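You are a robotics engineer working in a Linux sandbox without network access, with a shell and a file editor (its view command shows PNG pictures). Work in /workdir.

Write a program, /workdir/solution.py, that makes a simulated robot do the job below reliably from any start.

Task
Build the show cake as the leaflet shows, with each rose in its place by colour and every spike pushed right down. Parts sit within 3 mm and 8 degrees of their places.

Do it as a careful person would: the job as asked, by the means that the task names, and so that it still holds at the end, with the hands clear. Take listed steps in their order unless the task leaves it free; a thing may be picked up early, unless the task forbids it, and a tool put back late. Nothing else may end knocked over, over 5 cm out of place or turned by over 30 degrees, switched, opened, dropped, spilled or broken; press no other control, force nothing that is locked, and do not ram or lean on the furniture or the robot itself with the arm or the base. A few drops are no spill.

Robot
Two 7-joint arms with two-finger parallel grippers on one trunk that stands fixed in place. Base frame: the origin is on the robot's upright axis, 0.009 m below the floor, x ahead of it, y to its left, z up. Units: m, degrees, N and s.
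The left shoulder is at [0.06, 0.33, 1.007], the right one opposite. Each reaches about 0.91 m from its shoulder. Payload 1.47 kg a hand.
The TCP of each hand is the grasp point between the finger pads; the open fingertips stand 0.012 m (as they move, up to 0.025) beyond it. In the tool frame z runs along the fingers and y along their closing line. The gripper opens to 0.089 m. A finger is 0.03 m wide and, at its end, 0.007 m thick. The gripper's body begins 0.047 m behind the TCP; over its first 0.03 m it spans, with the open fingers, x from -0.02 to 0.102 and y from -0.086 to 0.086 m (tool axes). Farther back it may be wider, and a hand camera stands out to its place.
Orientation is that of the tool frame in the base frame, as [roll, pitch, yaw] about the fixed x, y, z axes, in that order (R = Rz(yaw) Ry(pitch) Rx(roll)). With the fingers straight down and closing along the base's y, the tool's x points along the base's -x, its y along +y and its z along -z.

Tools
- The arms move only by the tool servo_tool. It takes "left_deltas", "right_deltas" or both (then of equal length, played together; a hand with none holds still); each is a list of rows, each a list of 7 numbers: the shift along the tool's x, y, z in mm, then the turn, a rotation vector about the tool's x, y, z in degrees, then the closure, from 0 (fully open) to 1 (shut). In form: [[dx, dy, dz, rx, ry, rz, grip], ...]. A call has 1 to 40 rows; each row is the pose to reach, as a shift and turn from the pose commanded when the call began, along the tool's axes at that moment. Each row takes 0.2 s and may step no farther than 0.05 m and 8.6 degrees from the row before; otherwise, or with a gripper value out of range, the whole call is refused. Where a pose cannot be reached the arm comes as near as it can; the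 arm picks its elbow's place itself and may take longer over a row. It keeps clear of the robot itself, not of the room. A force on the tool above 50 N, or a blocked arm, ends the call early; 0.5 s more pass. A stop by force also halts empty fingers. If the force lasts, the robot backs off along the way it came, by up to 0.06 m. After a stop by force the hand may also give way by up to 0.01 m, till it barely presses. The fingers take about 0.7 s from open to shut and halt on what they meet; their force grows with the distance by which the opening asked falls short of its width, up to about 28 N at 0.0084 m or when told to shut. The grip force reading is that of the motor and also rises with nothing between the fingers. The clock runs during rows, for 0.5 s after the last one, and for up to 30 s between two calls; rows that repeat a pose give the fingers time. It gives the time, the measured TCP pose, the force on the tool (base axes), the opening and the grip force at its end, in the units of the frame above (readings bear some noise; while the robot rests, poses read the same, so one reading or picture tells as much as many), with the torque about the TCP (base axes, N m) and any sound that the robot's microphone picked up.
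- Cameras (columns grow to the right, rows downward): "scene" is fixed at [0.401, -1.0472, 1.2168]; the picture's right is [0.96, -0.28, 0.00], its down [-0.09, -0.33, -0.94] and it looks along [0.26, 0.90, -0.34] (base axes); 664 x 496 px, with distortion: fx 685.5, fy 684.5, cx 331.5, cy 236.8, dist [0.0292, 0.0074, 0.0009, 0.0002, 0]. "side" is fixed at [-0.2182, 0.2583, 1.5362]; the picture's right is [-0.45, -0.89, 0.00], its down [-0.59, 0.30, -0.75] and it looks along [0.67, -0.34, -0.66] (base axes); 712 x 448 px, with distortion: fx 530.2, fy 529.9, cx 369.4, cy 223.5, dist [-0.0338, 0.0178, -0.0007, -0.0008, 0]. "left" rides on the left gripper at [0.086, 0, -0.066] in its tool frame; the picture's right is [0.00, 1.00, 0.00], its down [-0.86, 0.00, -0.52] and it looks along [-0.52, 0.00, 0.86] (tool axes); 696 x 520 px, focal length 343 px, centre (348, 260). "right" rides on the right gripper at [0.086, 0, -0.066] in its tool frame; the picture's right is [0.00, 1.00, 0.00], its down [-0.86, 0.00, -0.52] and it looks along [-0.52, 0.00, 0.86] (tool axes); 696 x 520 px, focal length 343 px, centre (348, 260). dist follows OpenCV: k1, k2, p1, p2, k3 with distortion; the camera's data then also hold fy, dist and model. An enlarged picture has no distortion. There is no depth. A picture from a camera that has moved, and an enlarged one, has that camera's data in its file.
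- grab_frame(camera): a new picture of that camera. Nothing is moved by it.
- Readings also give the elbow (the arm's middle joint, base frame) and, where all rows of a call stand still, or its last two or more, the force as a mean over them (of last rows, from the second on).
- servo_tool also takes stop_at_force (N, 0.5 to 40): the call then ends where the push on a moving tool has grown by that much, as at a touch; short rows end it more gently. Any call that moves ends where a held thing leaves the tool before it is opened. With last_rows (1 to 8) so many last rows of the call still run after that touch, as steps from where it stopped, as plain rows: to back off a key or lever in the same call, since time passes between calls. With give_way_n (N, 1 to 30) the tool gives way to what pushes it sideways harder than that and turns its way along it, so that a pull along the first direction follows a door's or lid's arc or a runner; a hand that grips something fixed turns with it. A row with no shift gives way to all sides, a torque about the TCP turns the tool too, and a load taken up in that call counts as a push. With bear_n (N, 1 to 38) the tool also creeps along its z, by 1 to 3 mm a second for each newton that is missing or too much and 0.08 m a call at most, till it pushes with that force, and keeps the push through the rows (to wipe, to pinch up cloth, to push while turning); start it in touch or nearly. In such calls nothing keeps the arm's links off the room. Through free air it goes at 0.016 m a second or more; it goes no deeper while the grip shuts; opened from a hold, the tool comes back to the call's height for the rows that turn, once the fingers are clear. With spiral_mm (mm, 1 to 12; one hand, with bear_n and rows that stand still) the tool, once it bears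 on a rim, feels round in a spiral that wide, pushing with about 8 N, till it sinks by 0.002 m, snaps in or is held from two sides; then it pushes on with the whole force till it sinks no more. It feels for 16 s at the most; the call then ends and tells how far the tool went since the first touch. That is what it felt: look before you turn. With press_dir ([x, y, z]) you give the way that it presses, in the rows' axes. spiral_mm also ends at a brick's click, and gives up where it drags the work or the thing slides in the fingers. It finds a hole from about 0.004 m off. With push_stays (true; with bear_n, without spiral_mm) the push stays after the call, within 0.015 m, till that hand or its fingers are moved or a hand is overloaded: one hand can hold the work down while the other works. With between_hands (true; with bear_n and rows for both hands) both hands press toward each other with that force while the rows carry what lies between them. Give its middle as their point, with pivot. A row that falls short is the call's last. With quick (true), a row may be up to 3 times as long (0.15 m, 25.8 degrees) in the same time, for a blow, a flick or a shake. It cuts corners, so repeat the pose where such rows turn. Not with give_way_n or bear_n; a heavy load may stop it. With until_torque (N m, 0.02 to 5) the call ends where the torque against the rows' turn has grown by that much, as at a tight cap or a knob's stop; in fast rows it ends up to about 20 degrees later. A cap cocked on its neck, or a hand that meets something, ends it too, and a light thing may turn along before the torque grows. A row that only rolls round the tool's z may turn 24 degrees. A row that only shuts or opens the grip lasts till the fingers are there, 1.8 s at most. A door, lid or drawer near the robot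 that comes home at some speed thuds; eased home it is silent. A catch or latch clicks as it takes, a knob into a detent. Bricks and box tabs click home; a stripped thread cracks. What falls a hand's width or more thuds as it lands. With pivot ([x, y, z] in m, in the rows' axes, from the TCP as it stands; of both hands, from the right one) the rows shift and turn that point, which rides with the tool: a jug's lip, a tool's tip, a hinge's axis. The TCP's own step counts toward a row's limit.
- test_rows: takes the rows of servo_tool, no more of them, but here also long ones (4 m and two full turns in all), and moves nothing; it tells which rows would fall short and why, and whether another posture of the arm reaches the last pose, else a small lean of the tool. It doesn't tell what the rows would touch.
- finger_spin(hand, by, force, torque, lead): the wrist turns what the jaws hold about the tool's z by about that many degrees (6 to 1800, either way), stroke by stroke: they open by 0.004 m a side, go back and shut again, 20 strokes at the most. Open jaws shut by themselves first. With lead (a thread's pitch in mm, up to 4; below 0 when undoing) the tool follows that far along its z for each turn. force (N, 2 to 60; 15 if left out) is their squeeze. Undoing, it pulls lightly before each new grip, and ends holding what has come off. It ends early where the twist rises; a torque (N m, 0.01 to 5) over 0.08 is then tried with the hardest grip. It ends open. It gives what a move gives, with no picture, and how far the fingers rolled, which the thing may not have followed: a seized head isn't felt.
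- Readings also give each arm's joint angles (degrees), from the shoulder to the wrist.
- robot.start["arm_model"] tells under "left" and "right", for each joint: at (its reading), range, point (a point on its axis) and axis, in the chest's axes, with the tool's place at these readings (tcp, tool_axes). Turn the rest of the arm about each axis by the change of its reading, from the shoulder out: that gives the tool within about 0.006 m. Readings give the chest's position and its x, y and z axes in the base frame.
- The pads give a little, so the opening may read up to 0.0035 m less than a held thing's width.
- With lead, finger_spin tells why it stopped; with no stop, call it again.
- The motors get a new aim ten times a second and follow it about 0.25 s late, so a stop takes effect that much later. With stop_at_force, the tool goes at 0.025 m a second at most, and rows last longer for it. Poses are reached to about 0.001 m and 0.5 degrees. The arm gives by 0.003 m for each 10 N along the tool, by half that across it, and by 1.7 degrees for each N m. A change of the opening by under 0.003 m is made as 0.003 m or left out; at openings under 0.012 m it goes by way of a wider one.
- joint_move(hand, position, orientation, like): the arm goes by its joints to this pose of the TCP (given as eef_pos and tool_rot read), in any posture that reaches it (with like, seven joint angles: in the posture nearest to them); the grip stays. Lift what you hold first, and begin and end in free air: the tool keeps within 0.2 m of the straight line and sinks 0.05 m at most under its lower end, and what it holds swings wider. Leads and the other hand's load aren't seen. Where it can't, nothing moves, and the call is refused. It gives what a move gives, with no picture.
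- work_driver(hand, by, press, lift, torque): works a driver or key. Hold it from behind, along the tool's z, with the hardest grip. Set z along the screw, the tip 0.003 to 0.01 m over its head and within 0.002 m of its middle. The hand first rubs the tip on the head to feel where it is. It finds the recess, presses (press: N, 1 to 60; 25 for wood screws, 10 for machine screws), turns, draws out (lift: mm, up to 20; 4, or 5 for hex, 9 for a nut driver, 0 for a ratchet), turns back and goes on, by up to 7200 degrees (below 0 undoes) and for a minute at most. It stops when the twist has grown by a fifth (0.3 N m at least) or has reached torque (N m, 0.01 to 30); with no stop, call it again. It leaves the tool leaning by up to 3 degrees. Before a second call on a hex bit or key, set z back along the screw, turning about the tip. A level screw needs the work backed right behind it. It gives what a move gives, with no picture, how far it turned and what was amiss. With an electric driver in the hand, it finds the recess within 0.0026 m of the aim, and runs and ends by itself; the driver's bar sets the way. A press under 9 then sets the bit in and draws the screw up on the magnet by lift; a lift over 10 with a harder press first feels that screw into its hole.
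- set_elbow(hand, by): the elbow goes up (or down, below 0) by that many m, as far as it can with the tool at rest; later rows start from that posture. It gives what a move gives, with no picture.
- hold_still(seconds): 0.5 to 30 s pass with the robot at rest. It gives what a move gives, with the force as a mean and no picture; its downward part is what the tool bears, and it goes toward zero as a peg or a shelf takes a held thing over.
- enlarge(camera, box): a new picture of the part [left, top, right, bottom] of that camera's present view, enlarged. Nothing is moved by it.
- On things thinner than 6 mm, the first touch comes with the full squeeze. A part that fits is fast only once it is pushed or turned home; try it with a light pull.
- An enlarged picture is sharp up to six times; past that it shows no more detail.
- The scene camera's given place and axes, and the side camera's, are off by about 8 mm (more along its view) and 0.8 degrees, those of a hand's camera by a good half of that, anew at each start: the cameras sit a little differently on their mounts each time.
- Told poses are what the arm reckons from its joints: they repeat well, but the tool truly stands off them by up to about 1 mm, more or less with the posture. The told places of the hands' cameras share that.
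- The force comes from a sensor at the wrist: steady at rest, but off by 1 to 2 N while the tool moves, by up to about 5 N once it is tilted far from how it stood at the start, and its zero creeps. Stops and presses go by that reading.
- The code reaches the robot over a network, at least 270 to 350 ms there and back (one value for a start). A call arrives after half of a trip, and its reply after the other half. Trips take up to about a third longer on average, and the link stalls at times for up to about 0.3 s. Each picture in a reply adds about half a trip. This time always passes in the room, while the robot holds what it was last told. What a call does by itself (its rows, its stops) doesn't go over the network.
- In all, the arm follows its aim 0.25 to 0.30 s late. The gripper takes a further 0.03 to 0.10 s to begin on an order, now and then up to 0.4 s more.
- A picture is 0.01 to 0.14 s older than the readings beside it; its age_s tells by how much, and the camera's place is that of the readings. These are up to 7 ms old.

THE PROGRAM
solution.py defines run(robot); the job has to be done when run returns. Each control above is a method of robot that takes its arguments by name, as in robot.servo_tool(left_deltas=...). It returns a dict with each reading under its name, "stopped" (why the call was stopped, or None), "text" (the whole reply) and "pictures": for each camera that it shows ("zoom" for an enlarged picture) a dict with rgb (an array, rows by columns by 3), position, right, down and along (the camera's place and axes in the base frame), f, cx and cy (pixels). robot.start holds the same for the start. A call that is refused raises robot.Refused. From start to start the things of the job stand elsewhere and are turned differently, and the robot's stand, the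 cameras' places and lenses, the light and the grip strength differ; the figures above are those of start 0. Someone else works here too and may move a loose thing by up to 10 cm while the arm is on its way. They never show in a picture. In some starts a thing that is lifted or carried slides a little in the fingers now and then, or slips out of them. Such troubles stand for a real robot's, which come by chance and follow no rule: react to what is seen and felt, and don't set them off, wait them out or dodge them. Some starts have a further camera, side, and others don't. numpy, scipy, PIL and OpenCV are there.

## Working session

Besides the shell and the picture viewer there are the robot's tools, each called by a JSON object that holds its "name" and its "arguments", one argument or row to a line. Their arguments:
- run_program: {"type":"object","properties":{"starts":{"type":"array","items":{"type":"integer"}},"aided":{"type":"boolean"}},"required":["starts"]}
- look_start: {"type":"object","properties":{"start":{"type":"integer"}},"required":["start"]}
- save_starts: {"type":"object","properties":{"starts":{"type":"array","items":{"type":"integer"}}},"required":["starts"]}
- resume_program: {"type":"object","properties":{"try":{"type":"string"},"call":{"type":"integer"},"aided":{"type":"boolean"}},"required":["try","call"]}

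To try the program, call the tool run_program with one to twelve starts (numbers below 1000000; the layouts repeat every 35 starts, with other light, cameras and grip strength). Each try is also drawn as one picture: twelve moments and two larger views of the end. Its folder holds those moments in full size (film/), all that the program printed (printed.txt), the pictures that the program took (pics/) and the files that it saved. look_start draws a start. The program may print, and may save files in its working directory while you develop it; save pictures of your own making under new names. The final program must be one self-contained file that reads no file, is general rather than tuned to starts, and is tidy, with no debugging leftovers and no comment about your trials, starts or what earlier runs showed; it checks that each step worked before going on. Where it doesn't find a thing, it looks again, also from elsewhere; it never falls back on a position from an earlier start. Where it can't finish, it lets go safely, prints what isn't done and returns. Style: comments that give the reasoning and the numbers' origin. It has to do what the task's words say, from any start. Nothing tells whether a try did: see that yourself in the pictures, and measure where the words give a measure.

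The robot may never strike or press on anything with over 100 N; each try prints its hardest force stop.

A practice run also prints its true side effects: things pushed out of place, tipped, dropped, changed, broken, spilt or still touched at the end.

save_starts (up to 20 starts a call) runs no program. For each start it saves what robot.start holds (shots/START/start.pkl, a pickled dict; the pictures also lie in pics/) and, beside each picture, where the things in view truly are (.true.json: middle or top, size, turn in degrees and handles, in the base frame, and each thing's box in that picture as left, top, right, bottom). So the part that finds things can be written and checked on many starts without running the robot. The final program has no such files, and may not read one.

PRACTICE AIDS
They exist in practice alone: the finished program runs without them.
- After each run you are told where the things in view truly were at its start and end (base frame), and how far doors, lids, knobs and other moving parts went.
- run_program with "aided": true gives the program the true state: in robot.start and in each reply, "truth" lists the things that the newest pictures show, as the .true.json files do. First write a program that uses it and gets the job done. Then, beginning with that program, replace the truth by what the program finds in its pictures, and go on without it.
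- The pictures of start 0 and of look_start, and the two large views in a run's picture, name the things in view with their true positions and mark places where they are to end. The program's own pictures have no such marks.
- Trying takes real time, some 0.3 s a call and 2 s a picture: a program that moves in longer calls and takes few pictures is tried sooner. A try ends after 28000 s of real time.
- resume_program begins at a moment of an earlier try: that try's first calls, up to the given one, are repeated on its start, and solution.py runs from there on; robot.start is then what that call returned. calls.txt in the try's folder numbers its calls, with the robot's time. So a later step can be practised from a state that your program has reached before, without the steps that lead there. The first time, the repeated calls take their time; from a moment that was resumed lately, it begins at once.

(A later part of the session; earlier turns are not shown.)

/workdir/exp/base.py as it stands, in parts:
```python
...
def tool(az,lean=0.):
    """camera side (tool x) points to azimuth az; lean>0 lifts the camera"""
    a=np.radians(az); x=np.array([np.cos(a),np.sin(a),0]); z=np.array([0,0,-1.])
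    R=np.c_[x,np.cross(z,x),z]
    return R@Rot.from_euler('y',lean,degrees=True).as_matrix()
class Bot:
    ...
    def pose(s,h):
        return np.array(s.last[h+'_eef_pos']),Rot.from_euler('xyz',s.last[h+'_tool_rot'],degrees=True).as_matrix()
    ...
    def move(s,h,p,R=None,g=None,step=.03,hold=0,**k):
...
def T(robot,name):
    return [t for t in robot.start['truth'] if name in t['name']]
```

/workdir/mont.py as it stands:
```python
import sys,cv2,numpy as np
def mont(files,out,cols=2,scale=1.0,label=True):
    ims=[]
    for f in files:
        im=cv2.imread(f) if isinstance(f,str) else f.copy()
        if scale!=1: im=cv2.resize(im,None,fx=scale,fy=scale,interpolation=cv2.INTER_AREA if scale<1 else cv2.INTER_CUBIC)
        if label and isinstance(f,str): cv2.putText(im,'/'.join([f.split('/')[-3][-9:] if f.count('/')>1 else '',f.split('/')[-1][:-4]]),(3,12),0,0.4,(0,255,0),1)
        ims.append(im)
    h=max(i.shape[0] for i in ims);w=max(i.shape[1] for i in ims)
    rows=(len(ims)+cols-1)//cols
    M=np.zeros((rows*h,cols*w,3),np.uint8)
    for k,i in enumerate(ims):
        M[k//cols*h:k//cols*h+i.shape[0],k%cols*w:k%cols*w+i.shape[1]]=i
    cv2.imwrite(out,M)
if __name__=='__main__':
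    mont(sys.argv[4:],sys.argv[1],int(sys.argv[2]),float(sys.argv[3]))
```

View /workdir/v/a.png

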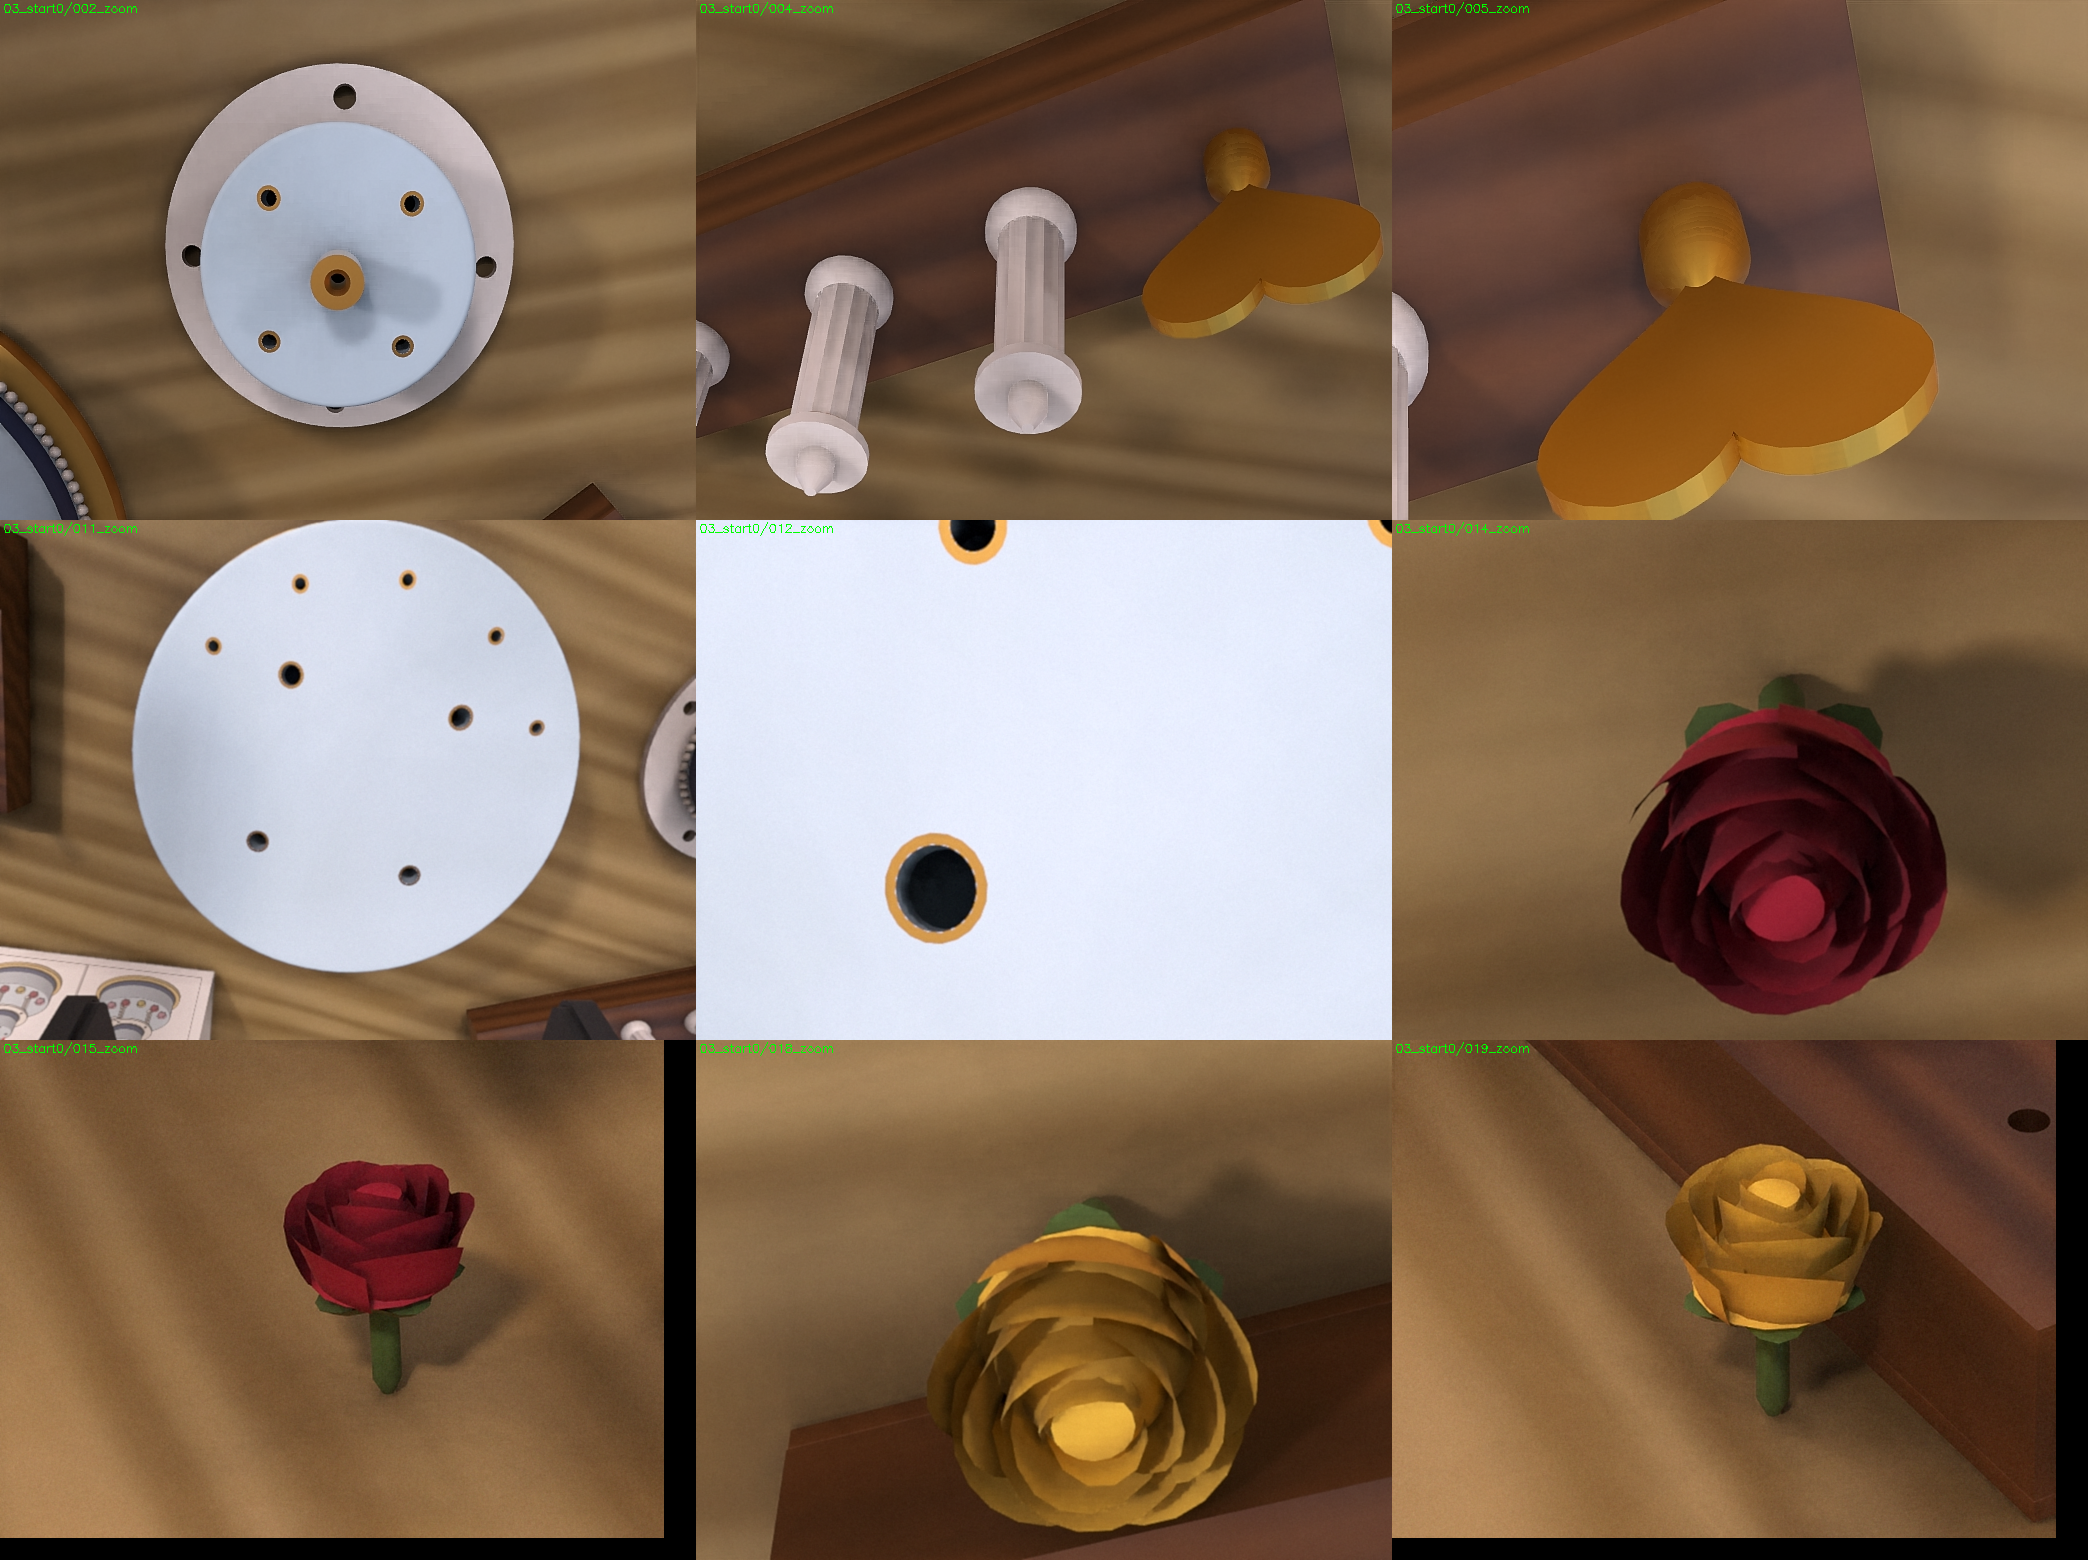

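View /workdir/v/b.png

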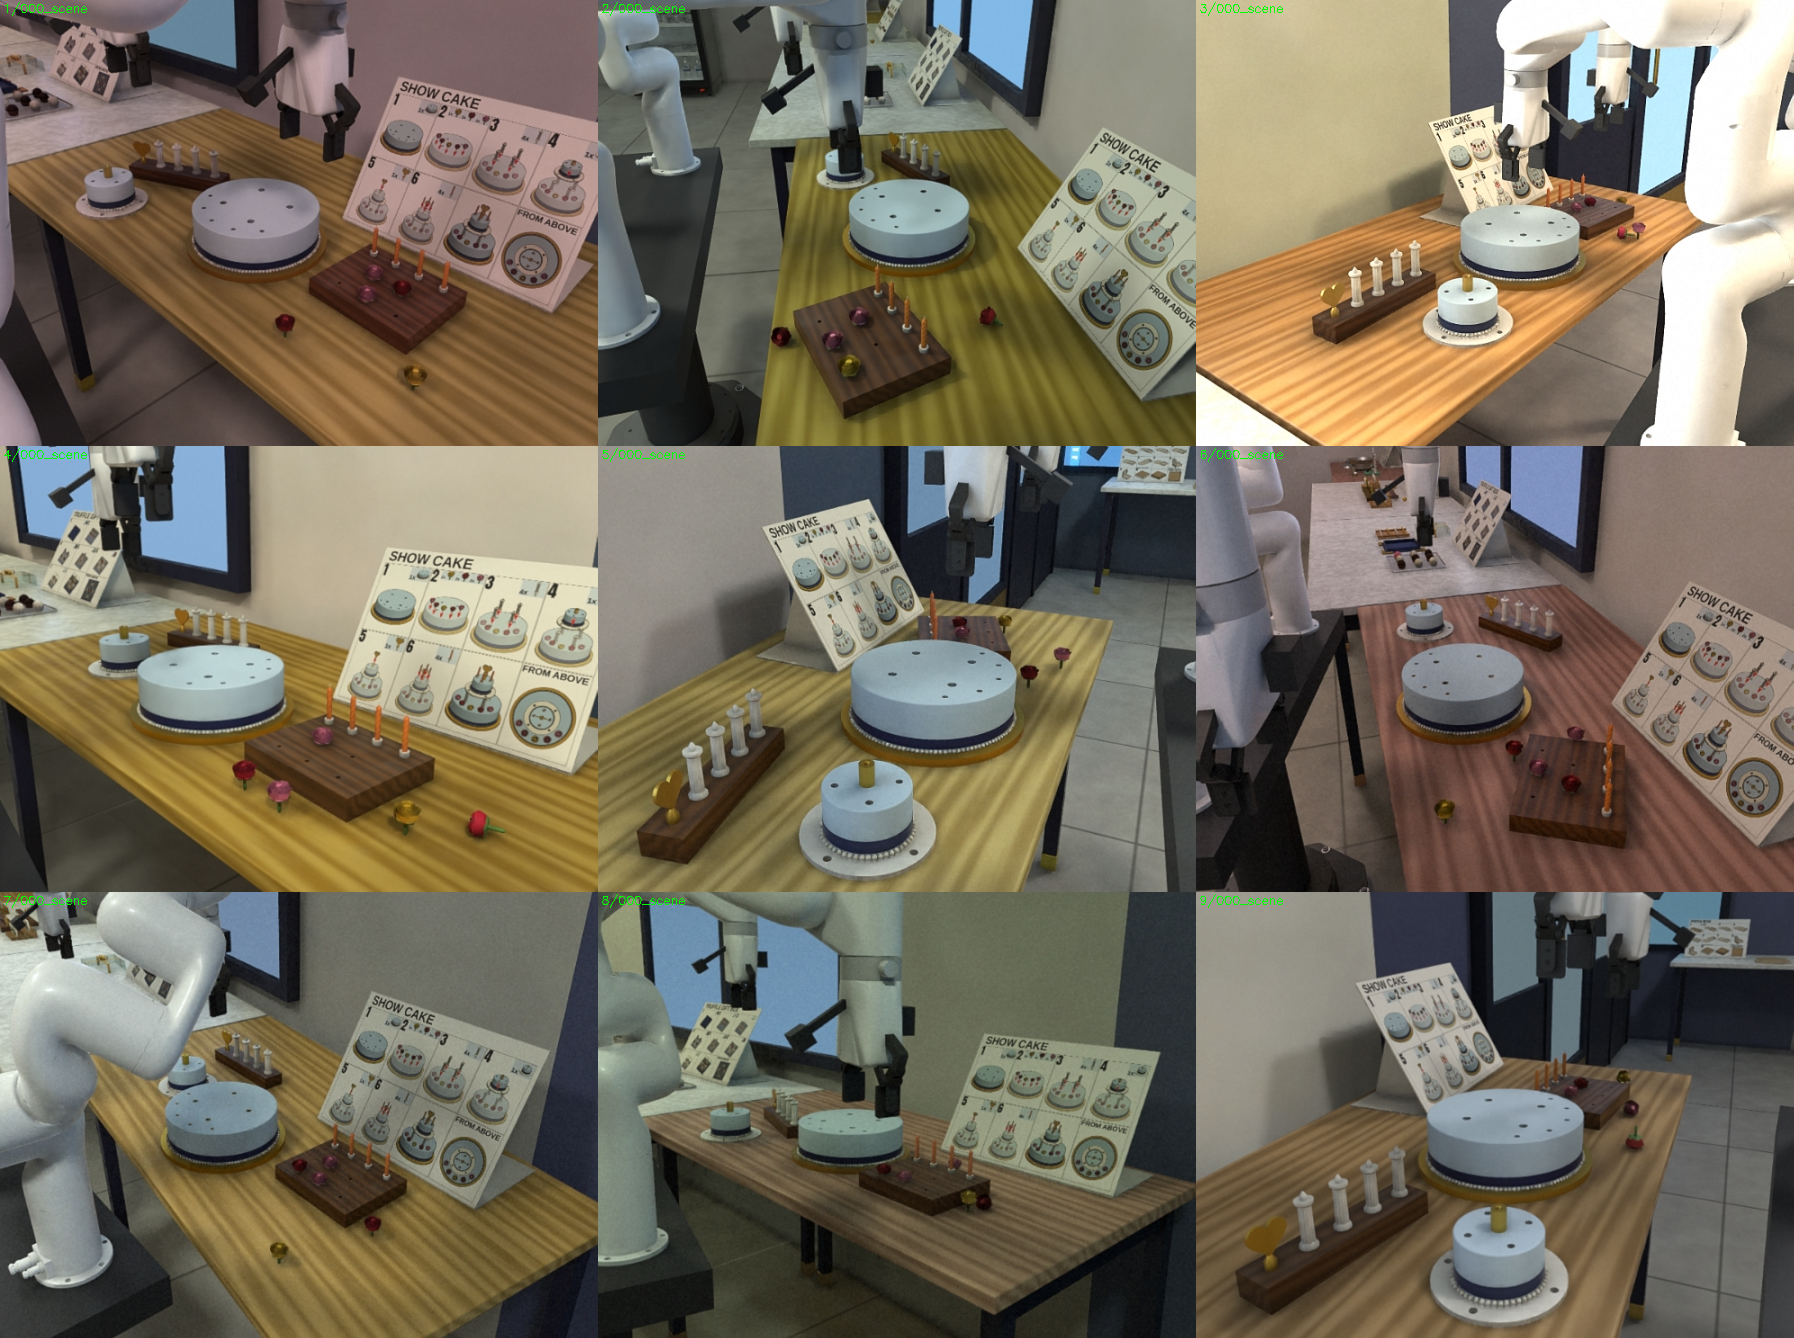

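```bash
cd /workdir; python3 mont.py v/b.png 3 0.9 $(ls runs/003_start0/pics/*zoom.png | tail -n +10) runs/003_start0/pics/0{26,30}_right.png; cat runs/003_start0/calls.txt | cut -c1-150 | head -14; cat runs/003_start0/pics/026_right.json
```

```text
1 1.5 s servo_tool
2 1.8 s enlarge
3 4.0 s servo_tool
4 4.4 s enlarge
5 4.8 s enlarge
6 7.2 s servo_tool
7 9.9 s servo_tool
8 13.7 s servo_tool
9 14.0 s enlarge
10 14.5 s enlarge
11 17.9 s servo_tool
12 18.3 s enlarge
13 18.7 s enlarge
14 20.9 s servo_tool
{"position": [0.4141, -0.5843, 1.0161], "right": [0.17, 0.9855, 0.0074], "down": [0.8411, -0.1489, 0.5201], "along": [0.5136, -0.0823, -0.8541], "f": 342.7, "cx": 348.0, "cy": 260.0, "age_s": 0.023}
```

View /workdir/v/b.png

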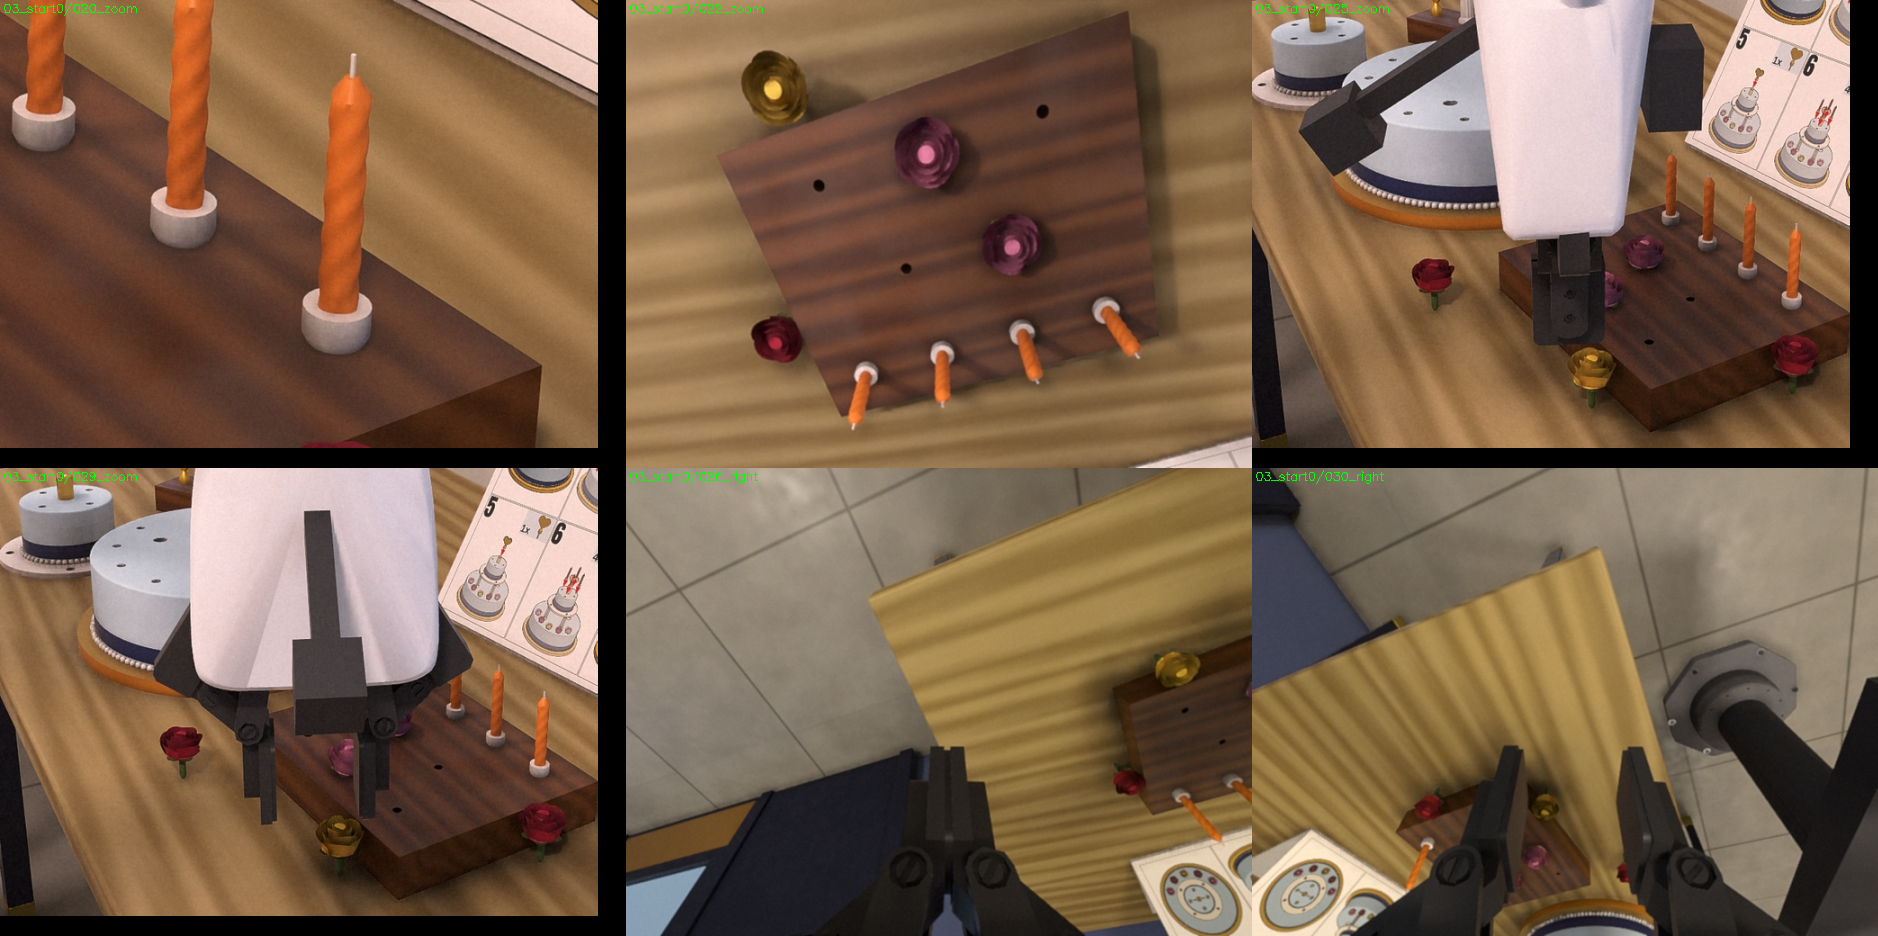

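```bash
cd /workdir; cat > t1.py <<'E'
import pickle,numpy as np,cv2
from scipy.spatial.transform import Rotation as Rot
from mont import mont
np.set_printoptions(precision=4,suppress=True,linewidth=150)
for s in range(8):
    st=pickle.load(open(f'shots/{s}/start.pkl','rb'))
    o=[]
    for h in('left','right'):
        R=Rot.from_euler('xyz',st[h+'_tool_rot'],degrees=True).as_matrix();p=np.array(st[h+'_eef_pos']);c=st['pictures'][h]
        o+=[R.T@(c['position']-p),R.T@c['along']]
    print(s,*o,st['chest position'])
for s in range(20):
    st=pickle.load(open(f'shots/{s}/start.pkl','rb'))
    print(s,[(k,c['position'].round(2).tolist(),c['f'],c['rgb'].shape[:2]) for k,c in st['pictures'].items() if k in('scene','side')])
E
python3 t1.py; python3 mont.py v/a.png 4 0.75 shots/{10,11,12,13,14,15,16,17,18,19}/pics/000_scene.png shots/{17,19}/pics/000_right.png
```

```text
0 [ 0.0865  0.     -0.0664] [-0.5179 -0.0005  0.8555] [ 0.0877  0.0007 -0.067 ] [-0.5177 -0.0003  0.8556] [0.0, -0.0001, 1.0071]
1 [ 0.0863 -0.0003 -0.0662] [-0.5159 -0.0007  0.8567] [ 0.0874  0.0008 -0.0667] [-0.5171 -0.0005  0.8559] [-0.0001, 0.0002, 1.0071]
2 [ 0.0866  0.0001 -0.0663] [-0.5175  0.0001  0.8557] [ 0.0872  0.0006 -0.067 ] [-0.517  0.     0.856] [-0.0, -0.0001, 1.007]
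3 [ 0.0864 -0.0002 -0.0664] [-0.5173 -0.0004  0.8559] [ 0.0873  0.0005 -0.0671] [-0.5163  0.0011  0.8564] [0.0, -0.0001, 1.007]
4 [ 0.0864 -0.0004 -0.0664] [-0.5164 -0.001   0.8563] [ 0.0875  0.0006 -0.0668] [-0.5174 -0.0013  0.8557] [-0.0, 0.0, 1.007]
5 [ 0.0864 -0.0004 -0.0664] [-0.5154  0.      0.857 ] [ 0.0873  0.0005 -0.067 ] [-0.5157  0.0017  0.8568] [0.0001, -0.0, 1.0071]
6 [ 0.0866 -0.0004 -0.0665] [-0.5166 -0.0008  0.8562] [ 0.0875  0.0006 -0.067 ] [-0.5161 -0.0011  0.8565] [0.0002, 0.0, 1.0071]
7 [ 0.0863 -0.0002 -0.0667] [-0.5177 -0.0005  0.8556] [ 0.0876  0.0009 -0.0672] [-0.5184 -0.0006  0.8551] [0.0001, -0.0002, 1.007]
0 [('scene', [0.4, -1.05, 1.22], 685.5, (496, 664)), ('side', [-0.22, 0.26, 1.54], 530.2, (448, 712))]
1 [('scene', [0.09, -0.64, 1.29], 604.9, (496, 664)), ('side', [0.94, -0.36, 1.65], 432.4, (448, 712))]
2 [('scene', [0.34, -1.06, 1.28], 555.7, (496, 664)), ('side', [0.17, 0.63, 1.41], 570.4, (448, 712))]
3 [('scene', [-0.06, 1.01, 1.32], 685.5, (496, 664)), ('side', [0.13, -0.65, 1.63], 465.9, (448, 712))]
4 [('scene', [0.06, -0.89, 1.14], 673.7, (496, 664)), ('side', [0.42, -1.13, 1.72], 582.2, (448, 712))]
5 [('scene', [0.27, 0.89, 1.21], 685.5, (496, 664)), ('side', [0.72, -1.06, 1.72], 595.7, (448, 712))]
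6 [('scene', [0.52, -1.03, 1.32], 580.7, (496, 664)), ('side', [0.2, -1.51, 1.93], 595.7, (448, 712))]
7 [('scene', [-0.16, -1.15, 1.46], 685.5, (496, 664)), ('side', [0.02, -1.4, 2.0], 595.7, (448, 712))]
8 [('scene', [-0.01, -1.32, 1.18], 685.5, (496, 664)), ('side', [0.52, -0.88, 1.55], 514.0, (448, 712))]
9 [('scene', [0.2, 0.85, 1.16], 643.4, (496, 664)), ('side', [0.43, -0.86, 1.46], 407.7, (448, 712))]
10 [('scene', [0.11, -1.21, 1.15], 685.5, (496, 664)), ('side', [0.1, -1.35, 1.86], 595.7, (448, 712))]
11 [('scene', [-0.08, -1.53, 1.2], 685.5, (496, 664)), ('side', [0.35, -0.74, 1.48], 440.2, (448, 712))]
12 [('scene', [0.26, -0.93, 1.19], 660.9, (496, 664)), ('side', [0.86, 0.72, 1.9], 595.7, (448, 712))]
13 [('scene', [0.04, -0.92, 1.28], 639.5, (496, 664)), ('side', [0.67, 0.91, 1.85], 595.7, (448, 712))]
14 [('scene', [0.5, -1.02, 1.24], 673.4, (496, 664)), ('side', [0.32, -0.69, 1.73], 467.7, (448, 712))]
15 [('scene', [0.45, -1.03, 1.32], 528.2, (496, 664)), ('side', [0.21, -0.66, 1.72], 441.7, (448, 712))]
16 [('scene', [0.06, -0.9, 1.27], 672.6, (496, 664)), ('side', [0.79, 0.52, 1.69], 455.2, (448, 712))]
17 [('scene', [-0.1, -0.88, 1.28], 533.2, (496, 664)), ('side', [-0.32, -1.39, 1.85], 595.7, (448, 712))]
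18 [('scene', [-0.13, -1.05, 1.35], 685.5, (496, 664)), ('side', [0.39, -0.76, 1.51], 448.6, (448, 712))]
19 [('scene', [0.13, 0.58, 1.24], 643.9, (496, 664)), ('side', [-0.32, -1.05, 1.66], 595.7, (448, 712))]
```

View /workdir/v/a.png

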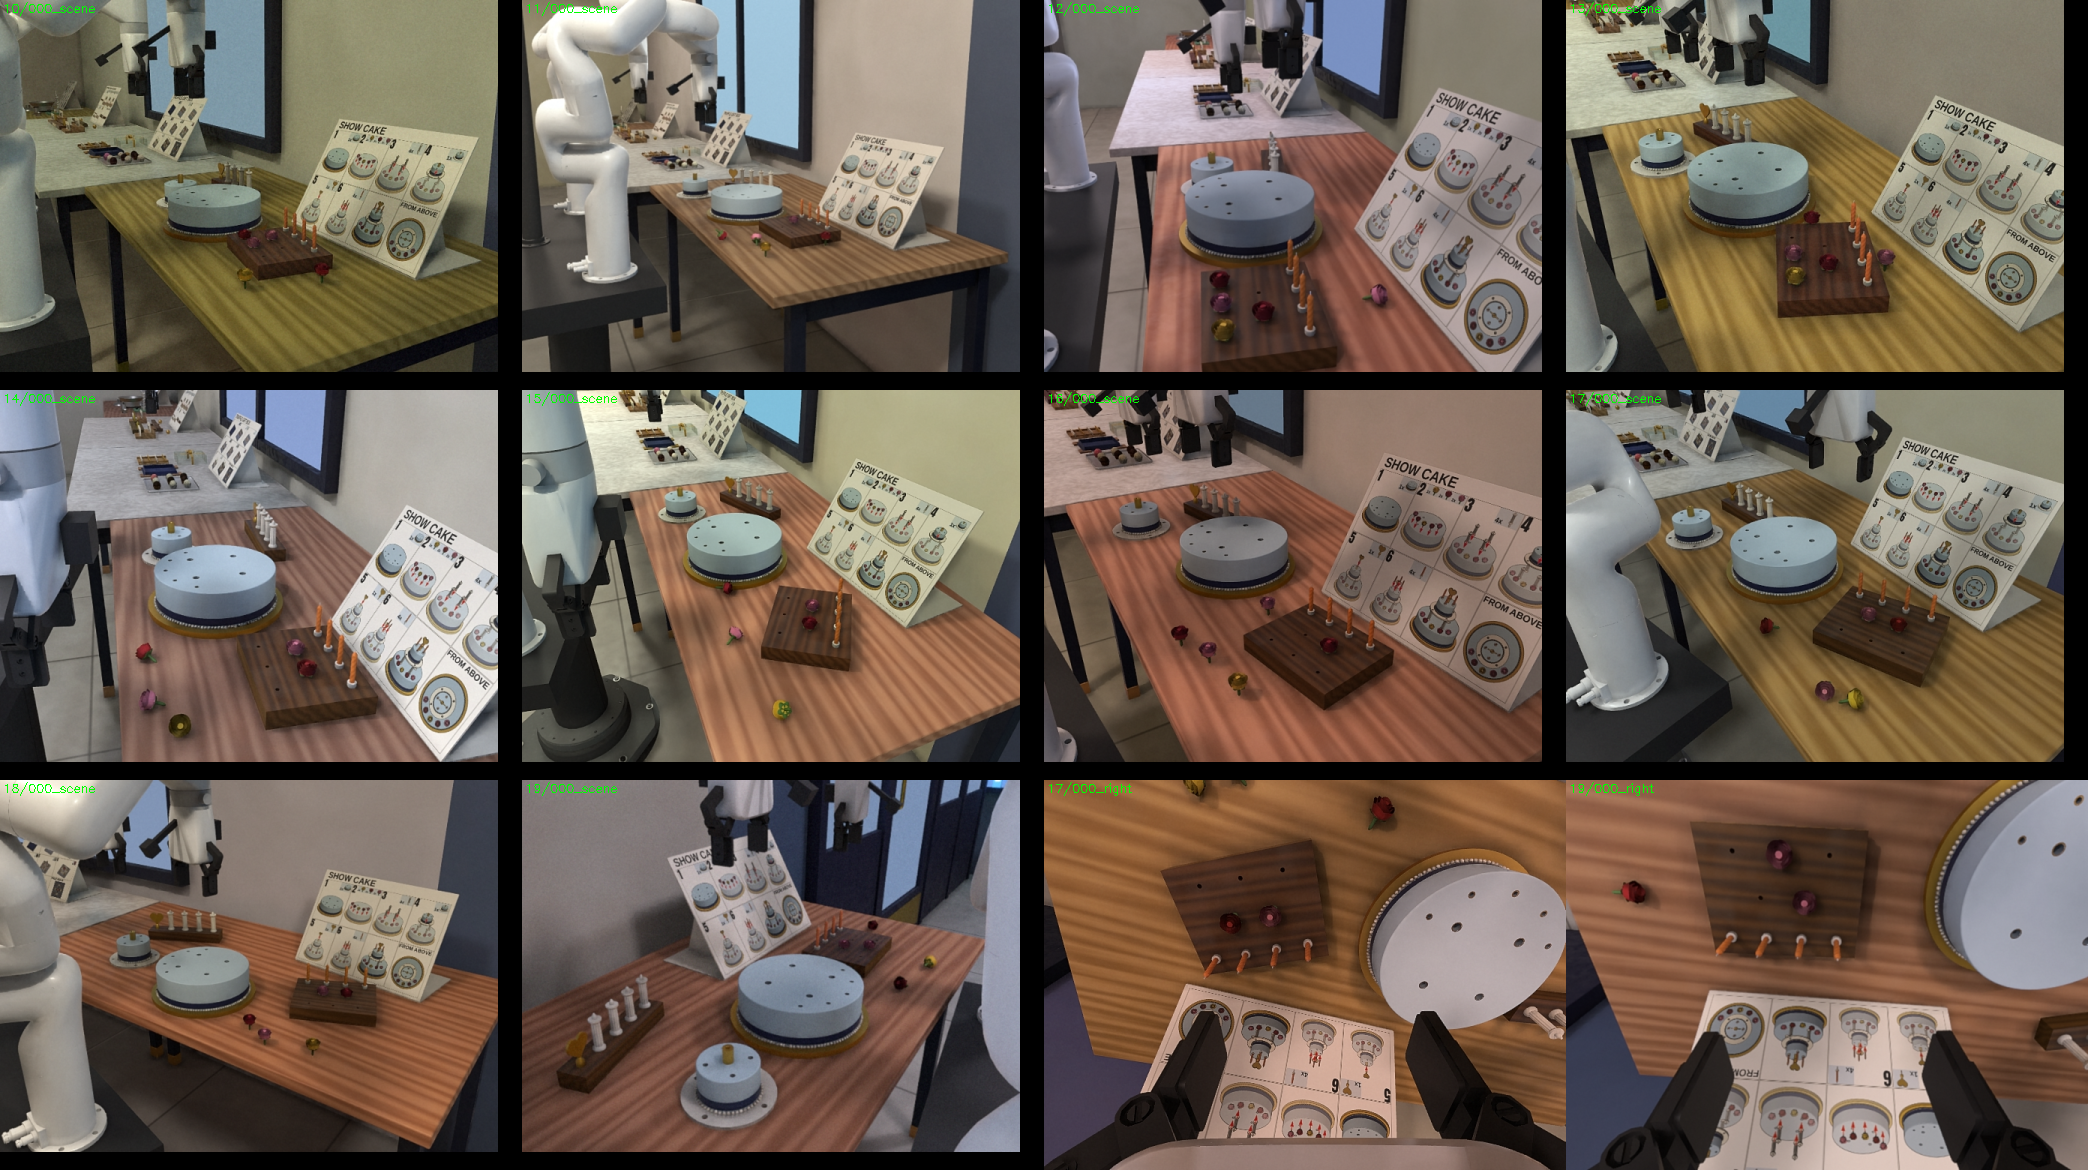

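```bash
cd /workdir; cat > exp/e2.py <<'E'
def run(robot):
    b=Bot(robot); h='right'
    def J(): print('   q',b.last[h+'_joint angles'],b.last[h+'_elbow'])
    b.move('left',[.3,.5,1.05])
    b.move(h,[.5,-.33,1.0],tool(-90));J()
    p0,R0=b.pose(h)
    def rel(tag):
        p,R=b.pose(h);print(tag,np.round(R0.T@(p-p0)*1000,2),np.round(Rot.from_matrix(R0.T@R).as_rotvec(degrees=True),2),b.last[h+'_ft_force'])
    for i in range(2):
        b.last=robot.hold_still(seconds=.5);rel('hold')
    for d in ([.3,0,0],[.3,0,0],[.3,0,0],[-.3,0,0],[-.6,0,0],[0,.5,0],[0,.5,0],[0,-.5,0],[0,-.5,0],[0,0,.5],[0,0,-.5],[0,0,10],[0,0,10],[0,0,-20]):
        b.rows(h,[[*d,0,0,0,0]]);rel(str(d))
    b.move(h,[.5,-.33,1.0],tool(0));J()
    for az,l in((0,30),(0,60),(0,90),(45,90),(45,45),(90,45),(90,0),(0,0),(0,-45),(0,0),(-90,-45),(-90,0),(-170,0),(-170,-45),(-170,0)):
        b.move(h,[.52,-.33,1.05],tool(az,l));print(az,l,end='');J()
    for rows in ([[-400,0,0,0,0,0,0]],[[0,0,0,0,0,90,0]],[[0,0,0,0,0,-90,0],[400,0,200,0,0,-90,0],[0,0,0,0,0,0,0]]):
        r=robot.test_rows(right_deltas=rows); print({k:v for k,v in r.items() if k!='truth'})
    t=b.last['time']
    b.last=robot.joint_move(hand=h,position=[.45,-.33,1.05],orientation=[180,0,0],like=[0,0,0,90,0,90,0]);J();print(b.last['time']-t,b.pose(h)[0],b.last['text'][:100])
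    print('.'*1500)
E
cat exp/base.py exp/e2.py > solution.py
```

```text
(no output)
```

{"name": "run_program", "arguments": {
  "starts": [0],
  "aided": true
}}

```text
start 0: the program ran to its end; ended at 59 s after 38 calls; force stops 0; side effects: none; picture: runs/004_start0/film.png
truly, at the start (base frame, m): large cake tier middle [0.553, 0.007, 0.783], turned -75.0 degrees; cake pillar middle [0.596, 0.357, 0.794], turned -48.0 degrees; cake pillar middle [0.63, 0.319, 0.794], turned -48.0 degrees; cake pillar middle [0.664, 0.281, 0.794], turned -48.0 degrees; cake pillar middle [0.697, 0.244, 0.794], turned -48.0 degrees; pink rose middle [0.588, -0.33, 0.773], turned -73.0 degrees; red rose middle [0.476, -0.255, 0.759], turned 54.0 degrees; yellow rose middle [0.561, -0.404, 0.759], turned 25.0 degrees; red rose middle [0.697, -0.424, 0.759], turned -135.0 degrees; pink rose middle [0.633, -0.284, 0.773], turned -153.0 degrees; small cake tier middle [0.414, 0.264, 0.785], turned -137.0 degrees; cake candle middle [0.674, -0.224, 0.796], turned -73.0 degrees; cake candle middle [0.689, -0.273, 0.796], turned -73.0 degrees; cake candle middle [0.704, -0.321, 0.796], turned -73.0 degrees; cake candle middle [0.718, -0.369, 0.796], turned -73.0 degrees; heart topper middle [0.563, 0.395, 0.789], turned -48.0 degrees
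truly, at the end (base frame, m): large cake tier middle [0.553, 0.007, 0.783], turned -75.0 degrees; cake pillar middle [0.596, 0.357, 0.794], turned -48.0 degrees; cake pillar middle [0.63, 0.319, 0.794], turned -48.0 degrees; cake pillar middle [0.664, 0.281, 0.794], turned -48.0 degrees; cake pillar middle [0.697, 0.244, 0.794], turned -48.0 degrees; pink rose middle [0.588, -0.33, 0.773], turned -73.0 degrees; red rose middle [0.476, -0.255, 0.759], turned 54.0 degrees; yellow rose middle [0.561, -0.404, 0.759], turned 25.0 degrees; red rose middle [0.697, -0.424, 0.759], turned -135.0 degrees; pink rose middle [0.633, -0.284, 0.773], turned -153.0 degrees; small cake tier middle [0.414, 0.264, 0.785], turned -137.0 degrees; cake candle middle [0.674, -0.224, 0.796], turned -73.0 degrees; cake candle middle [0.689, -0.273, 0.796], turned -73.0 degrees; cake candle middle [0.704, -0.321, 0.796], turned -73.0 degrees; cake candle middle [0.718, -0.369, 0.796], turned -73.0 degrees; heart topper middle [0.563, 0.395, 0.789], turned -48.0 degrees
ext': 'right hand would fall short: row 1 (row 1: joint 6, 7 at its end (1 is at the shoulder); short by 0.001 m and 89.0 degrees; another posture of the arm reaches the last pose)', 'right hand would fall short': 'row 1 (row 1: joint 6, 7 at its end (1 is at the shoulder); short by 0.001 m and 89.0 degrees; another posture of the arm reaches the last pose)', 'pictures': {}}
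{'stopped': None, 'text': 'right hand would fall short: row 2, 3 (row 2: joint 5, 6 at its end (1 is at the shoulder); short by 0.373 m and 0.0 degrees; another posture of the arm reaches the last pose)', 'right hand would fall short': 'row 2, 3 (row 2: joint 5, 6 at its end (1 is at the shoulder); short by 0.373 m and 0.0 degrees; another posture of the arm reaches the last pose)', 'pictures': {}}
   q [1.6, -17.4, -1.3, 121.0, -0.5, 76.3, 0.2] [0.0221, -0.3318, 1.3022]
5.799999999999997 [ 0.4496 -0.3301  1.0505] time: 59.3
left_eef_pos: [0.2998, 0.4996, 1.0497]
left_tool_rot: [180.0, 0.0, 180.0]
left_ft_force: 
............................................................................................................................................................................................................................................................................................................................................................................................................................................................................................................................................................................................................................................................................................................................................................................................................................................................................................................................................................................................................................................................................................................................................................................................................................................................................................................................................................................................................................................................................................................................................................
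```

```bash
cd /workdir; grep -v '^\.\.\.' $(ls -d runs/* | tail -1)/printed.txt | cut -c1-900 | sed 's/w 0.0888.*//'
```

```text
left move err [-0.4  0.  -0.4] [ 0.2 -0.2  0.1] None F [0.1, -0.3, 0.4] 
right move err [0.3 0.3 0.2] [-0.3  0.1  0.1] None F [-0.1, 0.2, 0.1] 
   q [-12.0, -6.6, 11.6, 118.6, 1.3, 68.2, 89.1] [0.0792, -0.323, 1.3039]
hold [0.4 0.3 0.1] [ 0.1 -0.   0.2] [0.2, 0.1, -0.3]
hold [0.4 0.3 0.1] [ 0.1 -0.   0.2] [0.0, 0.0, 0.1]
[0.3, 0, 0] [0.4 0.3 0.1] [ 0.1 -0.   0.2] [0.0, 0.2, -0.1]
[0.3, 0, 0] [0.4 0.3 0.1] [ 0.1 -0.   0.2] [-0.2, 0.3, 0.1]
[0.3, 0, 0] [1.3  0.6  0.41] [ 0.1 -0.   0.2] [0.0, 0.1, 0.0]
[-0.3, 0, 0] [0.4 0.4 0.2] [ 0.1 -0.   0.2] [-0.1, 0.2, 0.1]
[-0.6, 0, 0] [0.5 0.3 0.3] [ 0.1 -0.   0.2] [0.0, 0.0, 0.2]
[0, 0.5, 0] [0.5 0.3 0.3] [ 0.1 -0.   0.2] [-0.1, 0.3, 0.1]
[0, 0.5, 0] [0.   1.4  0.01] [ 0.1 -0.   0.2] [0.0, 0.1, 0.0]
[0, -0.5, 0] [0.   1.4  0.11] [ 0.1 -0.   0.2] [0.0, 0.0, 0.0]
[0, -0.5, 0] [0.4 0.4 0.2] [ 0.1 -0.   0.2] [-0.1, 0.1, -0.1]
[0, 0, 0.5] [0.4 0.4 0.3] [ 0.1 -0.   0.2] [0.0, 0.1, -0.1]
[0, 0, -0.5] [0.4 0.4 0.3] [ 0.1 -0.   0.2] [-0.1, 0.0, 0.0]
[0, 0, 10] [ 0.38 -0.06 10.7 ] [ 0.2  0.  -0.3] [0.1, 0.2, 0.0]
[0, 0, 10] [ 0.07  0.59 20.4 ] [ 0.2  0.  -0.3] [-0.1, 0.3, -0.2]
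[0, 0, -20] [0.4 0.5 0.1] [ 0.2  0.  -0.3] [0.1, -0.1, -0.3]
right move err [-0.2  0.   0. ] [0.1 0.1 0.1] None F [-0.1, 0.2, 0.2] 
   q [-6.8, -6.9, 6.4, 119.0, 1.0, 67.7, -0.7] [0.0769, -0.3261, 1.3041]
right move err [ 0.4 -0.3  0. ] [-0.05  0.1   0.26] None F [0.2, 0.3, -0.1] 
0 30   q [-5.7, -24.5, 5.3, 138.7, 4.0, 35.6, -2.7] [-0.0132, -0.3179, 1.2949]
right move err [-0.6  0.4  0.2] [0.01 0.2  0.05] None F [-0.4, 0.0, 0.1] 
0 60   q [2.0, -28.1, 0.4, 162.2, 7.9, -14.5, -6.3] [-0.0321, -0.3331, 1.2898]
right move err [ 0.7  0.1 -0.9] [ 0.2  -0.48 -0.14] None F [-0.5, 0.1, -0.3] 
0 90   q [7.4, 3.6, -7.7, 165.2, -0.5, -78.2, 0.4] [0.1301, -0.3281, 1.2959]
right move err [-0.3  0.2  0.9] [0. 0. 0.] None F [-0.1, -0.5, -0.4] 
45 90   q [-10.2, 22.8, -23.4, 134.5, -74.5, -92.6, 25.7] [0.2121, -0.3792, 1.259]
right move err [ 0.1 -1.4  0. ] [-0.33  0.2  -0.07] None F [-0.2, -0.4, 0.0] 
45 45   q [1.3, 6.6, -28.5, 109.5, -125.5, -60.9, 81.9] [0.1399, -0.353, 1.2928]
right move err [ 0.   1.1 -0.3] [ 0.14  0.   -0.14] None F [0.2, -0.2, -0.1] 
90 45   q [-16.6, 35.7, -6.4, 69.6, -135.4, -94.7, 63.1] [0.263, -0.396, 1.2149]
right move err [ 0.2 -0.4  0.5] [-0.   0.2  0.3] None F [0.1, 0.0, -0.1] 
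90 0   q [10.4, 30.5, -19.3, 63.2, -170.1, -87.8, 83.5] [0.2509, -0.313, 1.2342]
right move err [-0.4  0.9 -0.3] [-0.  -0.2 -0.3] None F [0.3, -0.1, -0.1] 
0 0   q [24.1, 34.9, -46.2, 64.4, -155.7, -90.0, 163.2] [0.256, -0.284, 1.2272]
right move err [0.3 0.6 0.2] [-0.22 40.3  -0.24] None F [0.1, 0.1, -0.6] 
0 -45   q [9.5, 36.5, -20.2, 55.1, -168.9, -94.8, 172.7] [0.274, -0.313, 1.2131]
right move err [-0.7 -0.6 -0.7] [-0.2 -0.1  0.2] None F [0.3, 0.3, -0.2] 
0 0   q [11.6, 30.5, -21.0, 63.7, -169.7, -87.6, 173.0] [0.251, -0.31, 1.235]
right move err [-2.6 -0.1 -1.8] [-30.23  30.73 -73.92] None F [0.1, 0.2, -0.1] 
-90 -45   q [15.5, 36.6, -37.2, 59.8, -155.0, -94.6, 175.3] [0.2691, -0.3052, 1.217]
right move err [-2.8 -0.5 -3.4] [  0.43  -6.46 -75.47] None F [-0.1, 0.1, -0.1] 
-90 0   q [18.2, 37.0, -42.4, 61.3, -152.3, -94.4, 176.5] [0.2682, -0.2989, 1.218]
right move err [-4.1 -1.1 -4.3] [  -3.98   -6.75 -152.19] None F [0.1, -0.1, 0.2] 
-170 0   q [22.4, 37.5, -50.2, 64.2, -148.3, -93.9, 176.5] [0.2651, -0.2891, 1.219]
right move err [-5.8 -1.1 -6.1] [ -60.17    8.41 -136.32] None F [0.3, -0.2, -0.1] 
-170 -45   q [26.2, 39.0, -58.6, 67.0, -142.9, -94.5, 175.5] [0.2641, -0.2789, 1.218]
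right move err [-6.9 -1.6 -7. ] [  -3.42   -7.96 -147.42] None F [0.2, 0.0, -0.3] 
-170 0   q [27.7, 39.7, -61.7, 68.2, -141.1, -94.7, 175.5] [0.2642, -0.2749, 1.217]
{'stopped': None, 'text': 'right hand would fall short: row 1 (row 1: joint 6, 7 at its end (1 is at the shoulder); short by 0.091 m and 0.0 degrees; another posture of the arm reaches the last pose)', 'right hand would fall short': 'row 1 (row 1: joint 6, 7 at its end (1 is at the shoulder); short by 0.091 m and 0.0 degrees; another posture of the arm reaches the last pose)', 'pictures': {}}
{'stopped': None, 'text': 'right hand would fall short: row 1 (row 1: joint 6, 7 at its end (1 is at the shoulder); short by 0.001 m and 89.0 degrees; another posture of the arm reaches the last pose)', 'right hand would fall short': 'row 1 (row 1: joint 6, 7 at its end (1 is at the shoulder); short by 0.001 m and 89.0 degrees; another posture of the arm reaches the last pose)', 'pictures': {}}
{'stopped': None, 'text': 'right hand would fall short: row 2, 3 (row 2: joint 5, 6 at its end (1 is at the shoulder); short by 0.373 m and 0.0 degrees; another posture of the arm reaches the last pose)', 'right hand would fall short': 'row 2, 3 (row 2: joint 5, 6 at its end (1 is at the shoulder); short by 0.373 m and 0.0 degrees; another posture of the arm reaches the last pose)', 'pictures': {}}
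   q [1.6, -17.4, -1.3, 121.0, -0.5, 76.3, 0.2] [0.0221, -0.3318, 1.3022]
5.799999999999997 [ 0.4496 -0.3301  1.0505] time: 59.3
left_eef_pos: [0.2998, 0.4996, 1.0497]
left_tool_rot: [180.0, 0.0, 180.0]
left_ft_force: 
```

```bash
cd /workdir
cat > t1.py <<'E'
import json,numpy as np,cv2
np.set_printoptions(precision=4,suppress=True,linewidth=150)
def load(f):
    c={k:np.array(v) for k,v in json.load(open(f+'.json')).items()}; c['rgb']=cv2.imread(f+'.png')[...,::-1]; return c
def bp(c,uv,z):
    d=c['along']+c['right']*(uv[0]-c['cx'])/c['f']+c['down']*(uv[1]-c['cy'])/c['f']
    return c['position']+d*(z-c['position'][2])/d[2]
c=load('runs/003_start0/pics/011_zoom')
P=np.array([bp(c,(u,v-520),.827) for u,v in [(291,675),(461,717),(409,875),(257,841),(213,646),(300,584),(408,579),(496,636),(537,727),(133,750),(579,740)]])
m=P[:4].mean(0);print(m)
d=P-m;print(np.c_[np.hypot(d[:,0],d[:,1])*1000,np.degrees(np.arctan2(d[:,1],d[:,0]))+75])
c=load('runs/003_start0/pics/002_zoom')
for pts,z in (([(344,96),(486,267),(335,403),(192,256),(166,245),(513,245)],.744),([(268,198),(412,203),(402,346),(269,341),(201,264),(474,264)],.807),([(311,282),(364,282),(337,255),(337,310)],.832)):
    P=np.array([bp(c,p,z) for p in pts]);m=P[:4].mean(0);print(m)
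    d=P-m;print(np.c_[np.hypot(d[:,0],d[:,1])*1000,np.degrees(np.arctan2(d[:,1],d[:,0]))+137])
E
python3 t1.py
```

```text
[0.5511 0.011  0.827 ]
[[ 66.9062 -45.4638]
 [ 67.476  224.4414]
 [ 67.1114 134.3757]
 [ 67.2887  44.2667]
 [103.7057 -30.4055]
 [103.4842 -60.4363]
 [103.9724 -90.6074]
 [103.8103 239.3454]
 [104.3188 209.5378]
 [125.8007   4.4731]
 [126.5011 203.2955]]
[0.4178 0.2603 0.744 ]
[[ 65.8177 314.9367]
 [ 65.9979 224.8173]
 [ 65.7824 134.8243]
 [ 65.8688  44.8478]
 [ 77.3156  41.6698]
 [ 77.5927 232.0997]]
[0.4172 0.2605 0.807 ]
[[ 35.4025  -0.0232]
 [ 35.6005 269.7888]
 [ 35.3911 179.6424]
 [ 35.3939  89.8072]
 [ 49.3998  42.592 ]
 [ 49.2666 231.2056]]
[0.4172 0.2606 0.832 ]
[[  8.618   45.9485]
 [  8.784  227.8174]
 [  8.6363 -42.8931]
 [  8.921  136.0336]]
```

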